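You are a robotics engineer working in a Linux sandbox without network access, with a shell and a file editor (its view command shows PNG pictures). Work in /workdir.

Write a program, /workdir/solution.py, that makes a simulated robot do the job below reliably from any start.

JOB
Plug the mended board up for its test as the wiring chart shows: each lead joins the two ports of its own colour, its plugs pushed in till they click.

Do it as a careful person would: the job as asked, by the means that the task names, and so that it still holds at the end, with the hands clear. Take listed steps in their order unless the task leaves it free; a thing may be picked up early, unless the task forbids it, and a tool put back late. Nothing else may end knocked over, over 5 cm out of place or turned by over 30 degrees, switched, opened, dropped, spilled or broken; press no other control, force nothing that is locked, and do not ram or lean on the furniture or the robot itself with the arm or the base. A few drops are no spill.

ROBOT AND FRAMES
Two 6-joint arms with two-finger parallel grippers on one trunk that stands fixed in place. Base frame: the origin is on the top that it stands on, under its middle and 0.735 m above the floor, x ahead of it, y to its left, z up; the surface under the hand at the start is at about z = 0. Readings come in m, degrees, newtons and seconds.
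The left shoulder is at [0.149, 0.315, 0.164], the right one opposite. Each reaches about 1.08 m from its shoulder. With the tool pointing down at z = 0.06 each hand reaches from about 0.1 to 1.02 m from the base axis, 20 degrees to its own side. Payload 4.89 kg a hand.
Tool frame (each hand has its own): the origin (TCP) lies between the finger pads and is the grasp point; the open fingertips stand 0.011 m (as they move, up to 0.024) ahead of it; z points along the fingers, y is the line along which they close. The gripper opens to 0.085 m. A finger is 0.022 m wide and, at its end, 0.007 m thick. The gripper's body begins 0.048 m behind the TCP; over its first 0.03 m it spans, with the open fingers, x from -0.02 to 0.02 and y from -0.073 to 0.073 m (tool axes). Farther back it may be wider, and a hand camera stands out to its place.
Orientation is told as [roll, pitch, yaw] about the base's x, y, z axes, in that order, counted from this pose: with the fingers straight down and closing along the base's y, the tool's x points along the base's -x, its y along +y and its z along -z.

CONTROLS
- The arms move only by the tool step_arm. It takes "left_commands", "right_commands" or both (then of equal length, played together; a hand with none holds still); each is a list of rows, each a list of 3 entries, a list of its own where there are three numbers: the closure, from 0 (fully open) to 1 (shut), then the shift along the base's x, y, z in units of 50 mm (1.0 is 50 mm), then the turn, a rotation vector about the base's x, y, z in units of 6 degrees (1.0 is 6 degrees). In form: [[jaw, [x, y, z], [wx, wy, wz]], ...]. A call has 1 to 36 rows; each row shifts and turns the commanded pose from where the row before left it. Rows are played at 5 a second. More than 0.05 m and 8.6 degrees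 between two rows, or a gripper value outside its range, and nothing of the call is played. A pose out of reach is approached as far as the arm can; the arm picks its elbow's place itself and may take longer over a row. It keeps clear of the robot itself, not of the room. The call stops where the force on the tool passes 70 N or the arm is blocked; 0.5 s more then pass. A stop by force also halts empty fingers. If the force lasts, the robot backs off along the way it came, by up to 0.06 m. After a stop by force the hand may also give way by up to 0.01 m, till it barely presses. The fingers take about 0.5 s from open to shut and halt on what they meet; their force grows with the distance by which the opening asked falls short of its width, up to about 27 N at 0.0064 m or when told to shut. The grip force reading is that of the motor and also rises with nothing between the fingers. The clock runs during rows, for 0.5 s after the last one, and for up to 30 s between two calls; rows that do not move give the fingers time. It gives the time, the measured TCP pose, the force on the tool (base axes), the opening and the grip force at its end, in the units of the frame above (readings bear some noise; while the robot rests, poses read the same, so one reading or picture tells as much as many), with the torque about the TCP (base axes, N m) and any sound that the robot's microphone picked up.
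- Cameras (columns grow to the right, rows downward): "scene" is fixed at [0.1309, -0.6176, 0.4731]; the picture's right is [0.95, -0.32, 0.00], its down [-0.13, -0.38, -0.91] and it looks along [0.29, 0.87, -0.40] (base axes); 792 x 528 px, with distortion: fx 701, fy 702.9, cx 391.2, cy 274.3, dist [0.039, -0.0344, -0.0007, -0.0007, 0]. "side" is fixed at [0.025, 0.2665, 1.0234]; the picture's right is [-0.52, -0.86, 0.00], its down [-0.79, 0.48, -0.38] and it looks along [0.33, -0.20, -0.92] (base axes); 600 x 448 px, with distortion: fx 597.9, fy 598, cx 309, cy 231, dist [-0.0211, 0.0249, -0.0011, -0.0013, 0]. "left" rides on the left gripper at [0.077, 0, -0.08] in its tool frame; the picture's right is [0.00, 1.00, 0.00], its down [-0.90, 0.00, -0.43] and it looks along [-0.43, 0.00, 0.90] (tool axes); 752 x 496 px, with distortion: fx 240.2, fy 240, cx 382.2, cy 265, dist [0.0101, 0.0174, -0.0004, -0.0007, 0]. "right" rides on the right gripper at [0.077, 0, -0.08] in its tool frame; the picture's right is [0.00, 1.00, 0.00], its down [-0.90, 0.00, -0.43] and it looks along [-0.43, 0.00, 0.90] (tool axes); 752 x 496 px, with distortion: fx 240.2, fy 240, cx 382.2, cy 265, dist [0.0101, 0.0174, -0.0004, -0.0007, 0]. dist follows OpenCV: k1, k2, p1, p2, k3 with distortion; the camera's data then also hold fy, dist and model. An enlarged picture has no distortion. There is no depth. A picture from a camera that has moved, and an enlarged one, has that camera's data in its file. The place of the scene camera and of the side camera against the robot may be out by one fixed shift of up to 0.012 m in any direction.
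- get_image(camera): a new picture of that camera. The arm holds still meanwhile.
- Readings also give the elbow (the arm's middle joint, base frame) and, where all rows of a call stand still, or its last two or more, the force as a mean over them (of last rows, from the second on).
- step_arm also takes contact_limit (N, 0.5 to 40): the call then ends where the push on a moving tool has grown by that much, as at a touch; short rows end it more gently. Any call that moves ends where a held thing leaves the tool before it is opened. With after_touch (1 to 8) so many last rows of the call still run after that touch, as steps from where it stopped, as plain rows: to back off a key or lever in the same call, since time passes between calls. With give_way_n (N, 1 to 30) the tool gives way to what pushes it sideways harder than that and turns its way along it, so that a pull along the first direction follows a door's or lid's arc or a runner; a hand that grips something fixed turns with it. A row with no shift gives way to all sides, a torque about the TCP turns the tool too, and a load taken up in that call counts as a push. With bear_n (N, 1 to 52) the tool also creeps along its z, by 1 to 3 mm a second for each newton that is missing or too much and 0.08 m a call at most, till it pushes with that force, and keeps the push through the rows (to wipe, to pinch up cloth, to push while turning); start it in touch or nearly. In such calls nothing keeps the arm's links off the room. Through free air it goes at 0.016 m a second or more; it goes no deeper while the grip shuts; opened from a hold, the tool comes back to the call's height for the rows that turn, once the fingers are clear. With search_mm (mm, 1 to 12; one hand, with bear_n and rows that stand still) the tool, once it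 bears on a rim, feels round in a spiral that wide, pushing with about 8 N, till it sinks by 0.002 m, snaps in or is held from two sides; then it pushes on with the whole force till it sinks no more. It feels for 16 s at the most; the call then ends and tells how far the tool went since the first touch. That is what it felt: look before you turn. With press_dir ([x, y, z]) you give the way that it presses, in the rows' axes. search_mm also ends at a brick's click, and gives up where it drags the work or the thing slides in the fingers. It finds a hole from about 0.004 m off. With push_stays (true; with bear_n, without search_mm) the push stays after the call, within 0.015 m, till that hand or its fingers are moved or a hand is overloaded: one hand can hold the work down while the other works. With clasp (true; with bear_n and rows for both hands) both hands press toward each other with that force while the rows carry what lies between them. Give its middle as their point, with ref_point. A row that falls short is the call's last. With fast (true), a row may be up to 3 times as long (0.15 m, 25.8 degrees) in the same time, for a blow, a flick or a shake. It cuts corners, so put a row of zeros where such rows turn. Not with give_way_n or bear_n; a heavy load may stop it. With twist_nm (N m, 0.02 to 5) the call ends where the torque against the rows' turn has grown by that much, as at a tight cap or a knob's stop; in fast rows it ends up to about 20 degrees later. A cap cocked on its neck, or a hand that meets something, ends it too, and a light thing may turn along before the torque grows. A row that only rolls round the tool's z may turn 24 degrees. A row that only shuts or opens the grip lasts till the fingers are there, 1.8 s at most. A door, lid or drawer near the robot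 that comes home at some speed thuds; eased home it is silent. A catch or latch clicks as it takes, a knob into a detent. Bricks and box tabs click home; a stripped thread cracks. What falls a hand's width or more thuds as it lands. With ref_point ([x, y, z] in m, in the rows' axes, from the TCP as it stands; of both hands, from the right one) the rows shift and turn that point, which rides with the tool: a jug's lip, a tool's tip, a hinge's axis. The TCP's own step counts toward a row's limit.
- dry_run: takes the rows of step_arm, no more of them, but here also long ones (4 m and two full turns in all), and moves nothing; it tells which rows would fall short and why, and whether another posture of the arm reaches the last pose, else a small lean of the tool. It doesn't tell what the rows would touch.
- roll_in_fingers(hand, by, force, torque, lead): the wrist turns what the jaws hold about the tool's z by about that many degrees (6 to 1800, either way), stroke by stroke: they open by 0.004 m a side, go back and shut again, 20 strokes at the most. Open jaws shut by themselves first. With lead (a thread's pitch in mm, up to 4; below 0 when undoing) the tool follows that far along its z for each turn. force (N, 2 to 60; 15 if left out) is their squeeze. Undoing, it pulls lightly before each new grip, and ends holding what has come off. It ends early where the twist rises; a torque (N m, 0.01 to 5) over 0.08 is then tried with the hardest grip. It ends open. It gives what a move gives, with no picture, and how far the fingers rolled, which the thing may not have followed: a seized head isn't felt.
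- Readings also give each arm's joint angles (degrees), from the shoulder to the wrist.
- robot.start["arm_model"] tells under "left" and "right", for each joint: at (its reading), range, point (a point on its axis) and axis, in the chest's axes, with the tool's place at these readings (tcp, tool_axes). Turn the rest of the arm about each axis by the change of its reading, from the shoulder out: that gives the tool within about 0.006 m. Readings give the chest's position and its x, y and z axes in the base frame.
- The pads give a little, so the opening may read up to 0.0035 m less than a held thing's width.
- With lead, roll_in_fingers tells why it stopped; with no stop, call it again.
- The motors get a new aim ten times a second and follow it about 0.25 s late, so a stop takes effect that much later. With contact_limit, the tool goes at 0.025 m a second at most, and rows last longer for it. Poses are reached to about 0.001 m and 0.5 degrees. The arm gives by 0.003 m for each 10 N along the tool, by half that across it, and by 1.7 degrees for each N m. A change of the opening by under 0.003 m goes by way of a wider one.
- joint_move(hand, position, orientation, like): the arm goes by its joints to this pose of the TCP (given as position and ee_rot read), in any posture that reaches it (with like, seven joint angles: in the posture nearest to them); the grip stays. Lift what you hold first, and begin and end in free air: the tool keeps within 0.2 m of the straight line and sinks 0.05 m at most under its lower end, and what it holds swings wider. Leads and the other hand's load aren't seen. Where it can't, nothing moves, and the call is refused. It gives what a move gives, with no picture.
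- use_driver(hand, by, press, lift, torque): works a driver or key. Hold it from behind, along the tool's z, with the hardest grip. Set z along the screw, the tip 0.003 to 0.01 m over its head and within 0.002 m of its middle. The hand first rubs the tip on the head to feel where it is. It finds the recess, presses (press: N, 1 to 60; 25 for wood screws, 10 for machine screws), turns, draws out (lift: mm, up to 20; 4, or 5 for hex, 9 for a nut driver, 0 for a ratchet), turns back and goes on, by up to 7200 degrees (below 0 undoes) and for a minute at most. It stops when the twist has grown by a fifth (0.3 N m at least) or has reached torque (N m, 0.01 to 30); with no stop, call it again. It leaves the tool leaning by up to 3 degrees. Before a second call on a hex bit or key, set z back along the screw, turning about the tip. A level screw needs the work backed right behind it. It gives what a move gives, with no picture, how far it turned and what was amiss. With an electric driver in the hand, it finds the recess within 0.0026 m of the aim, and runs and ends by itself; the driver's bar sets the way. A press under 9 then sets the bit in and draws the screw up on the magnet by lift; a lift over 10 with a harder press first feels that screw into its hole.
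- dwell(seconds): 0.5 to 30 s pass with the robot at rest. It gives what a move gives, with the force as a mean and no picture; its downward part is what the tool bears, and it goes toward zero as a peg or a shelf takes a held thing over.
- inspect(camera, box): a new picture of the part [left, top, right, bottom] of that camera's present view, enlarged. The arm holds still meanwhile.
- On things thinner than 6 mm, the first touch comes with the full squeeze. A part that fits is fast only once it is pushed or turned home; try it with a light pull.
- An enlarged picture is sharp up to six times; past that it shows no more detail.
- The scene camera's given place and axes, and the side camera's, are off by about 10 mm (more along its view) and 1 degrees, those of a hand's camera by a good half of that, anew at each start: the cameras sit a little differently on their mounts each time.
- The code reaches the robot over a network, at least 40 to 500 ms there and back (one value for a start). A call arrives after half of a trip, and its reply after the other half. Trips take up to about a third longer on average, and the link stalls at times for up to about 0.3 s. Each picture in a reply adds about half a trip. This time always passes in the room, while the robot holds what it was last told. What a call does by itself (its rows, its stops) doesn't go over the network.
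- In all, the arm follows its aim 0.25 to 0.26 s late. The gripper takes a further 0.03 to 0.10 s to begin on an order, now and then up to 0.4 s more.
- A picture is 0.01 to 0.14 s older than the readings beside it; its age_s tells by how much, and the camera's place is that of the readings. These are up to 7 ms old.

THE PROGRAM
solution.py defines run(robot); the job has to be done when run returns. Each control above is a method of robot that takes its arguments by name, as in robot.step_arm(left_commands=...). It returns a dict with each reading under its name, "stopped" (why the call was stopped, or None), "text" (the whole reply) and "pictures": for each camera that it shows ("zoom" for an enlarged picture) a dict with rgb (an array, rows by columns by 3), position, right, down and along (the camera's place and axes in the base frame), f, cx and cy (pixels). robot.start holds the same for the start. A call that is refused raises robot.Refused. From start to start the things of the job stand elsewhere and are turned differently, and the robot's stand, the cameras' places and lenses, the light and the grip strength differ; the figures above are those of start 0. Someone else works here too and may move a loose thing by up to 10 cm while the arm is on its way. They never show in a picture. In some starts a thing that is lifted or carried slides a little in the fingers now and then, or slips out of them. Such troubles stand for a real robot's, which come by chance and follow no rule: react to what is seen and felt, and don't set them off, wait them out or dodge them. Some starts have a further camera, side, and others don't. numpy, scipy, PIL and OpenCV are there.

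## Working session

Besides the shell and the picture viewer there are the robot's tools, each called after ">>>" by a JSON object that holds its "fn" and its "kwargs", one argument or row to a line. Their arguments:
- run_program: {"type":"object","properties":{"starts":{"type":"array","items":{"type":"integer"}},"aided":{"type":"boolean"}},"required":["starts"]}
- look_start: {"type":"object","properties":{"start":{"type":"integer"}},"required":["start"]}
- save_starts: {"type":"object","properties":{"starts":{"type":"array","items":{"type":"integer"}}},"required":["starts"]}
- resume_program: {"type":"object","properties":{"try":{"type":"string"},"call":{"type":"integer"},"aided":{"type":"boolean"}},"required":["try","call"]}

Start 0 reads:
time_s: 0.0
left_position: [0.3858, 0.5197, 0.3549]
left_ee_rot: [0.0, 0.0, 0.0]
left_contact_force: [0.3, 0.2, -0.5]
left_moment: [-0.05, 0.0, 0.03]
left_gripper_width: 0.0851
left_grasp_force: 0.2
left_joint angles: [-40.2, -24.5, 0.0, 107.7, 83.2, 90.0, -40.2]
left_elbow: [-0.0698, 0.2971, 0.5499]
right_position: [0.4747, 0.0135, 0.3216]
right_ee_rot: [0.0, 0.0, 0.0]
right_contact_force: [0.2, -0.5, 0.0]
right_moment: [0.01, 0.0, -0.02]
right_gripper_width: 0.0851
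right_grasp_force: 0.1
right_joint angles: [33.4, 12.7, 0.0, 79.5, 92.2, 90.0, 33.4]
right_elbow: [0.1372, -0.3637, 0.5791]
chest position: [-0.0001, 0.0, 0.1639]
chest axes: [[1.0, -0.0002, 0.0], [0.0002, 1.0, 0.0], [0.0, 0.0, 1.0]]
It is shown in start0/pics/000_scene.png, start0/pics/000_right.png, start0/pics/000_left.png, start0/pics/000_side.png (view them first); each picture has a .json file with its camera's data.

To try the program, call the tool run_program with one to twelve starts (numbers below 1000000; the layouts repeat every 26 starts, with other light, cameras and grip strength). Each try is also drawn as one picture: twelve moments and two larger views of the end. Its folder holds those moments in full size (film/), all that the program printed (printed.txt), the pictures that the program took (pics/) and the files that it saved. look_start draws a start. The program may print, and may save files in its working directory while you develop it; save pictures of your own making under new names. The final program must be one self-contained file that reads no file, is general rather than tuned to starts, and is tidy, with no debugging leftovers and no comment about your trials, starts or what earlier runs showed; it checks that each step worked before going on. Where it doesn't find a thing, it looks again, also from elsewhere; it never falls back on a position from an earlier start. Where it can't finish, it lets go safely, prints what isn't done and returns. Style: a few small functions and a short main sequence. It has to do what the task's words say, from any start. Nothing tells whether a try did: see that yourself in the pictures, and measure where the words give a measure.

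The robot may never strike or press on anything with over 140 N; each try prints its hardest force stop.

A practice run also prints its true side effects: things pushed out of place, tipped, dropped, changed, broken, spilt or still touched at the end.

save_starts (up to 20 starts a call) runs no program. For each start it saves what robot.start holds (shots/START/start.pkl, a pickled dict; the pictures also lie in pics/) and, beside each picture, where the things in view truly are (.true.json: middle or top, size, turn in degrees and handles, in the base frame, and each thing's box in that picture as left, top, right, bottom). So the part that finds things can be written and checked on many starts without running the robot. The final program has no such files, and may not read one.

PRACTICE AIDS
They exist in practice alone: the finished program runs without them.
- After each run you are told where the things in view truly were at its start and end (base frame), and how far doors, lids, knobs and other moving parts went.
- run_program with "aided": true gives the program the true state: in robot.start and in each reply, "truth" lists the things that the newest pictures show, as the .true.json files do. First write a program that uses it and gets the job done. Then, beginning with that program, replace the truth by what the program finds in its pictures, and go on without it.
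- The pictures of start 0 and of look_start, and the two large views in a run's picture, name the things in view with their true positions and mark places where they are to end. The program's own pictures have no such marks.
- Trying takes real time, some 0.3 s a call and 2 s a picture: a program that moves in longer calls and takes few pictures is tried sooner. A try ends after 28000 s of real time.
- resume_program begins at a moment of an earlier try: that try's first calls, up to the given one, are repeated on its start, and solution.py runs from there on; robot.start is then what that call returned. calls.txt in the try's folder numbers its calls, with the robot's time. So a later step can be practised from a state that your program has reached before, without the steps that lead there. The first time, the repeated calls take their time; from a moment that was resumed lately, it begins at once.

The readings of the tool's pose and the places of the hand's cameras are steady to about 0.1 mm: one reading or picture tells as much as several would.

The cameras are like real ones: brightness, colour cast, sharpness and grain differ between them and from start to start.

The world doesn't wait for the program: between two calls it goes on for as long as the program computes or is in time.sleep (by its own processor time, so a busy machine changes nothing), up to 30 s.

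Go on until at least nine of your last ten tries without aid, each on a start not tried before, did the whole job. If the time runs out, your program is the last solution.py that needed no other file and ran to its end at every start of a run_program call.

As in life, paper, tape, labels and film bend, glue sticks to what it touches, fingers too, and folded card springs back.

```bash
cd /workdir; ls -laR . | head -50; cat start0/pics/*.json; nproc; free -g; python3 -c "import cv2, scipy, numpy, sys; print(cv2.__version__, scipy.__version__, numpy.__version__, sys.version)"; pip list 2>/dev/null
```

```text
.:
total 16
drwxr-xr-x  4 agent agent 4096 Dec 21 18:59 .
drwxr-xr-x 22 root  root  4096 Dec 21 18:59 ..
drwxr-xr-x  2 agent agent 4096 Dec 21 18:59 pics
drwxr-xr-x  3 agent agent 4096 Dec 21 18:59 start0

./pics:
total 8
drwxr-xr-x 2 agent agent 4096 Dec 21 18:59 .
drwxr-xr-x 4 agent agent 4096 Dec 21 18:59 ..

./start0:
total 12
drwxr-xr-x 3 agent agent 4096 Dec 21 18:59 .
drwxr-xr-x 4 agent agent 4096 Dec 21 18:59 ..
drwxr-xr-x 2 agent agent 4096 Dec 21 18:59 pics

./start0/pics:
total 1944
drwxr-xr-x 2 agent agent   4096 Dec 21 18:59 .
drwxr-xr-x 3 agent agent   4096 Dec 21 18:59 ..
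-rw-r--r-- 1 agent agent    275 Jan  1  1970 000_left.json
-rw-r--r-- 1 agent agent 508201 Jan  1  1970 000_left.png
-rw-r--r-- 1 agent agent    276 Jan  1  1970 000_right.json
-rw-r--r-- 1 agent agent 471940 Jan  1  1970 000_right.png
-rw-r--r-- 1 agent agent    277 Jan  1  1970 000_scene.json
-rw-r--r-- 1 agent agent 592922 Jan  1  1970 000_scene.png
-rw-r--r-- 1 agent agent    277 Jan  1  1970 000_side.json
-rw-r--r-- 1 agent agent 381960 Jan  1  1970 000_side.png
{"position": [0.309, 0.5196, 0.4351], "right": [-0.0008, 1.0, -0.0005], "down": [0.9014, 0.0009, 0.4329], "along": [0.4329, -0.0001, -0.9014], "f": 240.2, "cx": 382.2, "cy": 265.0, "fy": 240.0, "dist": [0.0101, 0.0174, -0.0004, -0.0007, 0], "model": "radial", "age_s": 0.021}{"position": [0.3985, 0.0136, 0.4017], "right": [-0.0004, 1.0, -0.0006], "down": [0.9016, 0.0005, 0.4325], "along": [0.4325, -0.0003, -0.9016], "f": 240.2, "cx": 382.2, "cy": 265.0, "fy": 240.0, "dist": [0.0101, 0.0174, -0.0004, -0.0007, 0], "model": "radial", "age_s": 0.044}{"position": [0.1309, -0.6176, 0.4731], "right": [0.9478, -0.3189, 0.0], "down": [-0.129, -0.3835, -0.9145], "along": [0.2916, 0.8667, -0.4046], "f": 701.0, "cx": 391.2, "cy": 274.3, "fy": 702.9, "dist": [0.039, -0.0344, -0.0007, -0.0007, 0], "model": "radial", "age_s": 0.034}{"position": [0.025, 0.2665, 1.0234], "right": [-0.5174, -0.8558, 0.0], "down": [-0.7909, 0.4781, -0.382], "along": [0.3269, -0.1977, -0.9241], "f": 597.9, "cx": 309.0, "cy": 231.0, "fy": 598.0, "dist": [-0.0211, 0.0249, -0.0011, -0.0013, 0], "model": "radial", "age_s": 0.018}2
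               total        used        free      shared  buff/cache   available
Mem:               3           0           3           0           0           3
Swap:              0           0           0
4.12.0 1.16.1 2.3.5 3.13.15 (main, Aug  5 2026, 12:25:43) [GCC 15.3.0]
```

View /workdir/start0/pics/000_scene.png

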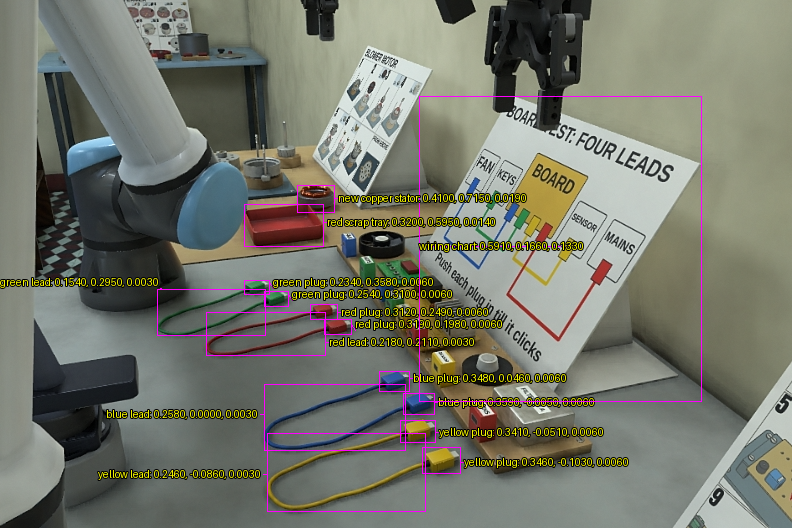

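View /workdir/start0/pics/000_right.png

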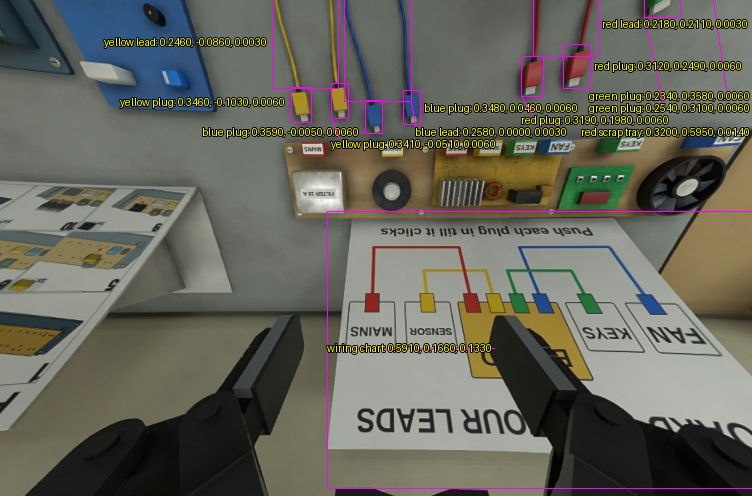

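View /workdir/start0/pics/000_left.png

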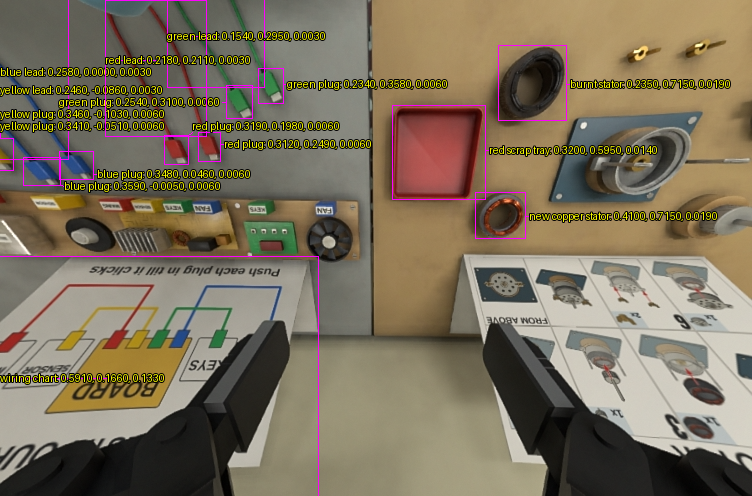

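View /workdir/start0/pics/000_side.png

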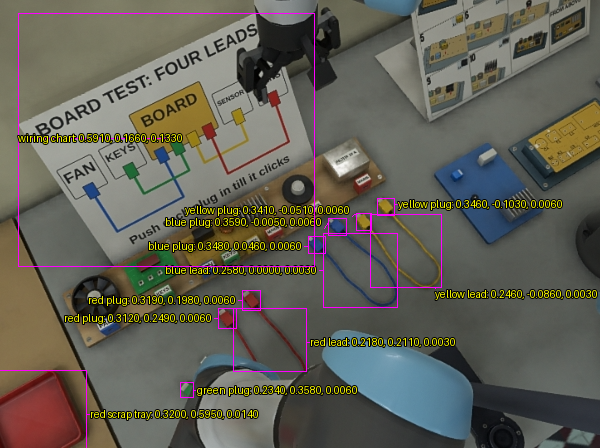

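>>> {"fn": "save_starts", "kwargs": {
  "starts": [0,1,2,3,4,5,6,7,8,9,10,11,12]
}}

```text
shots/0: start.pkl, pics/000_scene.true.json, pics/000_right.true.json, pics/000_left.true.json, pics/000_side.true.json
shots/1: start.pkl, pics/000_scene.true.json, pics/000_right.true.json, pics/000_left.true.json, pics/000_side.true.json
shots/2: start.pkl, pics/000_scene.true.json, pics/000_right.true.json, pics/000_left.true.json, pics/000_side.true.json
shots/3: start.pkl, pics/000_scene.true.json, pics/000_right.true.json, pics/000_left.true.json, pics/000_side.true.json
shots/4: start.pkl, pics/000_scene.true.json, pics/000_right.true.json, pics/000_left.true.json, pics/000_side.true.json
shots/5: start.pkl, pics/000_scene.true.json, pics/000_right.true.json, pics/000_left.true.json, pics/000_side.true.json
shots/6: start.pkl, pics/000_scene.true.json, pics/000_right.true.json, pics/000_left.true.json, pics/000_side.true.json
shots/7: start.pkl, pics/000_scene.true.json, pics/000_right.true.json, pics/000_left.true.json, pics/000_side.true.json
shots/8: start.pkl, pics/000_scene.true.json, pics/000_right.true.json, pics/000_left.true.json, pics/000_side.true.json
shots/9: start.pkl, pics/000_scene.true.json, pics/000_right.true.json, pics/000_left.true.json, pics/000_side.true.json
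shots/10: start.pkl, pics/000_scene.true.json, pics/000_right.true.json, pics/000_left.true.json, pics/000_side.true.json
shots/11: start.pkl, pics/000_scene.true.json, pics/000_right.true.json, pics/000_left.true.json, pics/000_side.true.json
shots/12: start.pkl, pics/000_scene.true.json, pics/000_right.true.json, pics/000_left.true.json, pics/000_side.true.json
```

```bash
cd /workdir; ls shots/0 shots/0/pics; cat shots/0/pics/000_scene.true.json; echo; cat shots/0/pics/000_right.true.json; echo; python3 -c "
import pickle
d=pickle.load(open('shots/0/start.pkl','rb'))
for k,v in d.items():
    if k=='pictures':
        for c,p in v.items(): print(c,{a:(b if a!='rgb' else b.shape) for a,b in p.items()})
    else: print(k,':',v)
"
```

```text
shots/0:
pics
start.pkl

shots/0/pics:
000_left.json
000_left.png
000_left.true.json
000_right.json
000_right.png
000_right.true.json
000_scene.json
000_scene.png
000_scene.true.json
000_side.json
000_side.png
000_side.true.json
{"time_s": 0.0, "things": [{"name": "blue lead", "centre": [0.258, 0.0, 0.003], "corners": [[0.342, -0.009, 0.006], [0.33, 0.042, 0.006], [0.193, 0.007, 0.002], [0.201, -0.028, 0.002]], "top_z": 0.006, "box": [264, 384, 405, 450]}, {"name": "blue plug", "centre": [0.348, 0.046, 0.006], "size": [0.018, 0.012, 0.038], "yaw": -78.0, "tilt": 90, "foot_top_z": [0.0, 0.012], "box": [379, 371, 409, 391]}, {"name": "blue plug", "centre": [0.359, -0.005, 0.006], "size": [0.018, 0.012, 0.038], "yaw": -78.0, "tilt": 90, "foot_top_z": [0.0, 0.012], "box": [403, 393, 434, 414]}, {"name": "green lead", "centre": [0.154, 0.295, 0.003], "corners": [[0.237, 0.303, 0.006], [0.217, 0.351, 0.006], [0.092, 0.289, 0.002], [0.111, 0.254, 0.002]], "top_z": 0.006, "box": [157, 289, 265, 335]}, {"name": "green plug", "centre": [0.234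, 0.358, 0.006], "size": [0.018, 0.012, 0.038], "yaw": -67.0, "tilt": 90, "foot_top_z": [0.0, 0.012], "box": [244, 280, 269, 294]}, {"name": "green plug", "centre": [0.254, 0.31, 0.006], "size": [0.018, 0.012, 0.038], "yaw": -67.0, "tilt": 90, "foot_top_z": [0.0, 0.012], "box": [264, 291, 288, 306]}, {"name": "yellow lead", "centre": [0.246, -0.086, 0.003], "corners": [[0.328, -0.105, 0.006], [0.323, -0.053, 0.006], [0.181, -0.076, 0.002], [0.191, -0.116, 0.002]], "top_z": 0.006, "box": [267, 433, 425, 511]}, {"name": "yellow plug", "centre": [0.341, -0.051, 0.006], "size": [0.018, 0.012, 0.038], "yaw": -85.0, "tilt": 90, "foot_top_z": [0.0, 0.012], "box": [400, 420, 435, 442]}, {"name": "yellow plug", "centre": [0.346, -0.103, 0.006], "size": [0.018, 0.012, 0.038], "yaw": -85.0, "tilt": 90, "foot_top_z": [0.0, 0.012], "box": [422, 447, 460, 473]}, {"name": "red lead", "centre": [0.218, 0.211, 0.003], "corners": [[0.301, 0.195, 0.006], [0.294, 0.247, 0.006], [0.154, 0.219, 0.002], [0.155, 0.185, 0.002]], "top_z": 0.006, "box": [206, 312, 325, 355]}, {"name": "red plug", "centre": [0.312, 0.249, 0.006], "size": [0.018, 0.012, 0.038], "yaw": -83.0, "tilt": 90, "foot_top_z": [0.0, 0.012], "box": [310, 304, 337, 319]}, {"name": "red plug", "centre": [0.319, 0.198, 0.006], "size": [0.018, 0.012, 0.038], "yaw": -83.0, "tilt": 90, "foot_top_z": [0.0, 0.012], "box": [324, 319, 351, 334]}, {"name": "wiring chart", "centre": [0.591, 0.166, 0.133], "size": [0.42, 0.178, 0.265], "yaw": -90.0, "tilt": 0, "foot_top_z": [0.0, 0.265], "box": [419, 96, 701, 401]}, {"name": "red scrap tray", "centre": [0.32, 0.595, 0.014], "size": [0.125, 0.125, 0.028], "yaw": -90.0, "tilt": 0, "foot_top_z": [0.0, 0.028], "box": [244, 204, 323, 246]}, {"name": "new copper stator", "centre": [0.41, 0.715,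 0.019], "size": [0.073, 0.073, 0.038], "yaw": -90.0, "tilt": 0, "foot_top_z": [0.0, 0.038], "box": [297, 185, 334, 212]}, {"name": "burnt stator", "centre": [0.235, 0.715, 0.019], "size": [0.073, 0.073, 0.038], "yaw": -90.0, "tilt": 0, "foot_top_z": [0.0, 0.038]}]}
{"time_s": 0.0, "things": [{"name": "blue lead", "centre": [0.258, 0.0, 0.003], "corners": [[0.342, -0.009, 0.006], [0.33, 0.042, 0.006], [0.193, 0.007, 0.002], [0.201, -0.028, 0.002]], "top_z": 0.006, "box": [344, -4, 411, 101]}, {"name": "blue plug", "centre": [0.348, 0.046, 0.006], "size": [0.018, 0.012, 0.038], "yaw": -78.0, "tilt": 90, "foot_top_z": [0.0, 0.012], "box": [403, 90, 420, 124]}, {"name": "blue plug", "centre": [0.359, -0.005, 0.006], "size": [0.018, 0.012, 0.038], "yaw": -78.0, "tilt": 90, "foot_top_z": [0.0, 0.012], "box": [365, 100, 382, 133]}, {"name": "green lead", "centre": [0.154, 0.295, 0.003], "corners": [[0.237, 0.303, 0.006], [0.217, 0.351, 0.006], [0.092, 0.289, 0.002], [0.111, 0.254, 0.002]], "top_z": 0.006}, {"name": "green plug", "centre": [0.234, 0.358, 0.006], "size": [0.018, 0.012, 0.038], "yaw": -67.0, "tilt": 90, "foot_top_z": [0.0, 0.012], "box": [710, -37, 742, -21]}, {"name": "green plug", "centre": [0.254, 0.31, 0.006], "size": [0.018, 0.012, 0.038], "yaw": -67.0, "tilt": 90, "foot_top_z": [0.0, 0.012], "box": [644, -26, 680, 17]}, {"name": "yellow lead", "centre": [0.246, -0.086, 0.003], "corners": [[0.328, -0.105, 0.006], [0.323, -0.053, 0.006], [0.181, -0.076, 0.002], [0.191, -0.116, 0.002]], "top_z": 0.006, "box": [273, -6, 338, 88]}, {"name": "yellow plug", "centre": [0.341, -0.051, 0.006], "size": [0.018, 0.012, 0.038], "yaw": -85.0, "tilt": 90, "foot_top_z": [0.0, 0.012], "box": [331, 83, 348, 118]}, {"name": "yellow plug", "centre": [0.346, -0.103, 0.006], "size":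 [0.018, 0.012, 0.038], "yaw": -85.0, "tilt": 90, "foot_top_z": [0.0, 0.012], "box": [291, 87, 311, 122]}, {"name": "red lead", "centre": [0.218, 0.211, 0.003], "corners": [[0.301, 0.195, 0.006], [0.294, 0.247, 0.006], [0.154, 0.219, 0.002], [0.155, 0.185, 0.002]], "top_z": 0.006, "box": [533, -14, 598, 56]}, {"name": "red plug", "centre": [0.312, 0.249, 0.006], "size": [0.018, 0.012, 0.038], "yaw": -83.0, "tilt": 90, "foot_top_z": [0.0, 0.012], "box": [563, 44, 590, 88]}, {"name": "red plug", "centre": [0.319, 0.198, 0.006], "size": [0.018, 0.012, 0.038], "yaw": -83.0, "tilt": 90, "foot_top_z": [0.0, 0.012], "box": [521, 56, 543, 96]}, {"name": "wiring chart", "centre": [0.591, 0.166, 0.133], "size": [0.42, 0.178, 0.265], "yaw": -90.0, "tilt": 0, "foot_top_z": [0.0, 0.265], "box": [327, 211, 857, 488]}, {"name": "red scrap tray", "centre": [0.32, 0.595, 0.014], "size": [0.125, 0.125, 0.028], "yaw": -90.0, "tilt": 0, "foot_top_z": [0.0, 0.028], "box": [810, 59, 854, 115]}, {"name": "new copper stator", "centre": [0.41, 0.715, 0.019], "size": [0.073, 0.073, 0.038], "yaw": -90.0, "tilt": 0, "foot_top_z": [0.0, 0.038]}, {"name": "burnt stator", "centre": [0.235, 0.715, 0.019], "size": [0.073, 0.073, 0.038], "yaw": -90.0, "tilt": 0, "foot_top_z": [0.0, 0.038]}]}
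stopped : None
text : time_s: 0.0
left_position: [0.3858, 0.5197, 0.3549]
left_ee_rot: [0.0, 0.0, 0.0]
left_contact_force: [0.3, 0.2, -0.5]
left_moment: [-0.05, 0.0, 0.03]
left_gripper_width: 0.0851
left_grasp_force: 0.2
left_joint angles: [-40.2, -24.5, 0.0, 107.7, 83.2, 90.0, -40.2]
left_elbow: [-0.0698, 0.2971, 0.5499]
right_position: [0.4747, 0.0135, 0.3216]
right_ee_rot: [0.0, 0.0, 0.0]
right_contact_force: [0.2, -0.5, 0.0]
right_moment: [0.01, 0.0, -0.02]
right_gripper_width: 0.0851
right_grasp_force: 0.1
right_joint angles: [33.4, 12.7, 0.0, 79.5, 92.2, 90.0, 33.4]
right_elbow: [0.1372, -0.3637, 0.5791]
chest position: [-0.0001, 0.0, 0.1639]
chest axes: [[1.0, -0.0002, 0.0], [0.0002, 1.0, 0.0], [0.0, 0.0, 1.0]]
time_s : 0.0
left_position : [0.3858, 0.5197, 0.3549]
left_ee_rot : [0.0, 0.0, 0.0]
left_contact_force : [0.3, 0.2, -0.5]
left_moment : [-0.05, 0.0, 0.03]
left_gripper_width : 0.0851
left_grasp_force : 0.2
left_joint angles : [-40.2, -24.5, 0.0, 107.7, 83.2, 90.0, -40.2]
left_elbow : [-0.0698, 0.2971, 0.5499]
right_position : [0.4747, 0.0135, 0.3216]
right_ee_rot : [0.0, 0.0, 0.0]
right_contact_force : [0.2, -0.5, 0.0]
right_moment : [0.01, 0.0, -0.02]
right_gripper_width : 0.0851
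right_grasp_force : 0.1
right_joint angles : [33.4, 12.7, 0.0, 79.5, 92.2, 90.0, 33.4]
right_elbow : [0.1372, -0.3637, 0.5791]
chest position : [-0.0001, 0.0, 0.1639]
chest axes : [[1.0, -0.0002, 0.0], [0.0002, 1.0, 0.0], [0.0, 0.0, 1.0]]
scene {'position': array([ 0.1309, -0.6176,  0.4731]), 'right': array([ 0.9478, -0.3189,  0.    ]), 'down': array([-0.129 , -0.3835, -0.9145]), 'along': array([ 0.2916,  0.8667, -0.4046]), 'f': 701.0, 'cx': 391.2, 'cy': 274.3, 'fy': 702.9, 'dist': array([ 0.039 , -0.0344, -0.0007, -0.0007,  0.    ]), 'model': 'radial', 'age_s': 0.034, 'rgb': (528, 792, 3)}
right {'position': array([0.3985, 0.0136, 0.4017]), 'right': array([-4.e-04,  1.e+00, -6.e-04]), 'down': array([9.016e-01, 5.000e-04, 4.325e-01]), 'along': array([ 4.325e-01, -3.000e-04, -9.016e-01]), 'f': 240.2, 'cx': 382.2, 'cy': 265.0, 'fy': 240.0, 'dist': array([ 0.0101,  0.0174, -0.0004, -0.0007,  0.    ]), 'model': 'radial', 'age_s': 0.044, 'rgb': (496, 752, 3)}
left {'position': array([0.309 , 0.5196, 0.4351]), 'right': array([-8.e-04,  1.e+00, -5.e-04]), 'down': array([9.014e-01, 9.000e-04, 4.329e-01]), 'along': array([ 4.329e-01, -1.000e-04, -9.014e-01]), 'f': 240.2, 'cx': 382.2, 'cy': 265.0, 'fy': 240.0, 'dist': array([ 0.0101,  0.0174, -0.0004, -0.0007,  0.    ]), 'model': 'radial', 'age_s': 0.021, 'rgb': (496, 752, 3)}
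side {'position': array([0.025 , 0.2665, 1.0234]), 'right': array([-0.5174, -0.8558,  0.    ]), 'down': array([-0.7909,  0.4781, -0.382 ]), 'along': array([ 0.3269, -0.1977, -0.9241]), 'f': 597.9, 'cx': 309.0, 'cy': 231.0, 'fy': 598.0, 'dist': array([-0.0211,  0.0249, -0.0011, -0.0013,  0.    ]), 'model': 'radial', 'age_s': 0.018, 'rgb': (448, 600, 3)}
arm_model : {'left': {'at': [-40.22, -24.48, 0.0, 107.69, 83.22, 89.99, -40.23], 'range': [[-170.0, 170.0], [-95.0, 112.0], [0.0, 0.0], [2.0, 164.0], [-66.0, 273.0], [-170.0, 170.0], [-175.0, 175.0]], 'point': [[0.06, 0.42, 0.0], [0.1491, 0.3146, 0.0], [0.1491, 0.3146, 0.0], [-0.0699, 0.3009, 0.3868], [0.2273, 0.5523, 0.4332], [0.3093, 0.4553, 0.4332], [0.3857, 0.5199, 0.3332]], 'axis': [[0.0, 0.0, -1.0], [-0.6458, 0.7635, 0.0], [0.0, 0.0, 0.0], [-0.6458, 0.7635, 0.0], [0.6458, -0.7635, 0.0], [0.7635, 0.6458, 0.0001], [-0.0002, 0.0, 1.0]], 'slides': [False, False, False, False, False, False, False], 'tcp': [0.3857, 0.5199, 0.1912], 'tool_axes': [[-1.0, 0.0001, -0.0002], [0.0001, 1.0, 0.0], [0.0002, 0.0, -1.0]]}, 'right': {'at': [33.38, 12.66, 0.0, 79.54, 92.2, 90.0, 33.4], 'range': [[-170.0, 170.0], [-95.0, 112.0], [0.0, 0.0], [2.0, 164.0], [-66.0, 273.0], [-170.0, 170.0], [-175.0, 175.0]], 'point': [[0.06, -0.42, 0.0], [-0.0159, -0.3048, 0.0], [-0.0159, -0.3048, 0.0], [0.1339, -0.3629, 0.4147], [0.461, -0.1474, 0.3997], [0.3911, -0.0413, 0.3997], [0.4746, 0.0137, 0.2997]], 'axis': [[0.0, 0.0, 1.0], [-0.5503, 0.835, 0.0], [0.0, 0.0, 0.0], [-0.5503, 0.835, 0.0], [0.5503, -0.835, 0.0], [-0.835, -0.5503, 0.0], [0.0, 0.0, -1.0]], 'slides': [False, False, False, False, False, False, False], 'tcp': [0.4746, 0.0137, 0.1576], 'tool_axes': [[-1.0, 0.0002, 0.0], [0.0002, 1.0, 0.0], [0.0, 0.0, -1.0]]}}
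```

>>> {"fn": "save_starts", "kwargs": {
  "starts": [13,14,15,16,17,18,19,20,21,22,23,24,25]
}}

```text
shots/13: start.pkl, pics/000_scene.true.json, pics/000_right.true.json, pics/000_left.true.json, pics/000_side.true.json
shots/14: start.pkl, pics/000_scene.true.json, pics/000_right.true.json, pics/000_left.true.json, pics/000_side.true.json
shots/15: start.pkl, pics/000_scene.true.json, pics/000_right.true.json, pics/000_left.true.json, pics/000_side.true.json
shots/16: start.pkl, pics/000_scene.true.json, pics/000_right.true.json, pics/000_left.true.json, pics/000_side.true.json
shots/17: start.pkl, pics/000_scene.true.json, pics/000_right.true.json, pics/000_left.true.json, pics/000_side.true.json
shots/18: start.pkl, pics/000_scene.true.json, pics/000_right.true.json, pics/000_left.true.json, pics/000_side.true.json
shots/19: start.pkl, pics/000_scene.true.json, pics/000_right.true.json, pics/000_left.true.json, pics/000_side.true.json
shots/20: start.pkl, pics/000_scene.true.json, pics/000_right.true.json, pics/000_left.true.json, pics/000_side.true.json
shots/21: start.pkl, pics/000_scene.true.json, pics/000_right.true.json, pics/000_left.true.json, pics/000_side.true.json
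shots/22: start.pkl, pics/000_scene.true.json, pics/000_right.true.json, pics/000_left.true.json, pics/000_side.true.json
shots/23: start.pkl, pics/000_scene.true.json, pics/000_right.true.json, pics/000_left.true.json, pics/000_side.true.json
shots/24: start.pkl, pics/000_scene.true.json, pics/000_right.true.json, pics/000_left.true.json, pics/000_side.true.json
shots/25: start.pkl, pics/000_scene.true.json, pics/000_right.true.json, pics/000_left.true.json, pics/000_side.true.json
```

```bash
cd /workdir; mkdir -p dev; cat > dev/mont.py <<'E'
import sys, cv2, numpy as np
def mont(files,out,cols=3,w=660):
    ims=[]
    for f in files:
        im=cv2.imread(f) if isinstance(f,str) else f
        if im is None: im=np.zeros((100,150,3),np.uint8)
        im=cv2.resize(im,(w,int(im.shape[0]*w/im.shape[1])),interpolation=cv2.INTER_AREA if im.shape[1]>w else cv2.INTER_CUBIC)
        if isinstance(f,str): cv2.putText(im,f[-34:],(5,15),0,0.5,(0,255,255),1)
        ims.append(im)
    h=max(i.shape[0] for i in ims)
    ims=[np.pad(i,((0,h-i.shape[0]),(0,0),(0,0))) for i in ims]
    while len(ims)%cols: ims.append(np.zeros_like(ims[0]))
    cv2.imwrite(out,np.vstack([np.hstack(ims[i:i+cols]) for i in range(0,len(ims),cols)]))
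if __name__=='__main__':
    mont(sys.argv[4:],sys.argv[1],int(sys.argv[2]),int(sys.argv[3]))
E
python3 dev/mont.py dev/m1.png 3 660 shots/{1,2,3,4,5,6,7,8,9}/pics/000_scene.png; python3 dev/mont.py dev/m2.png 3 600 shots/{1,2,3,4,5,6,7,8,9}/pics/000_side.png
```

```text
(no output)
```

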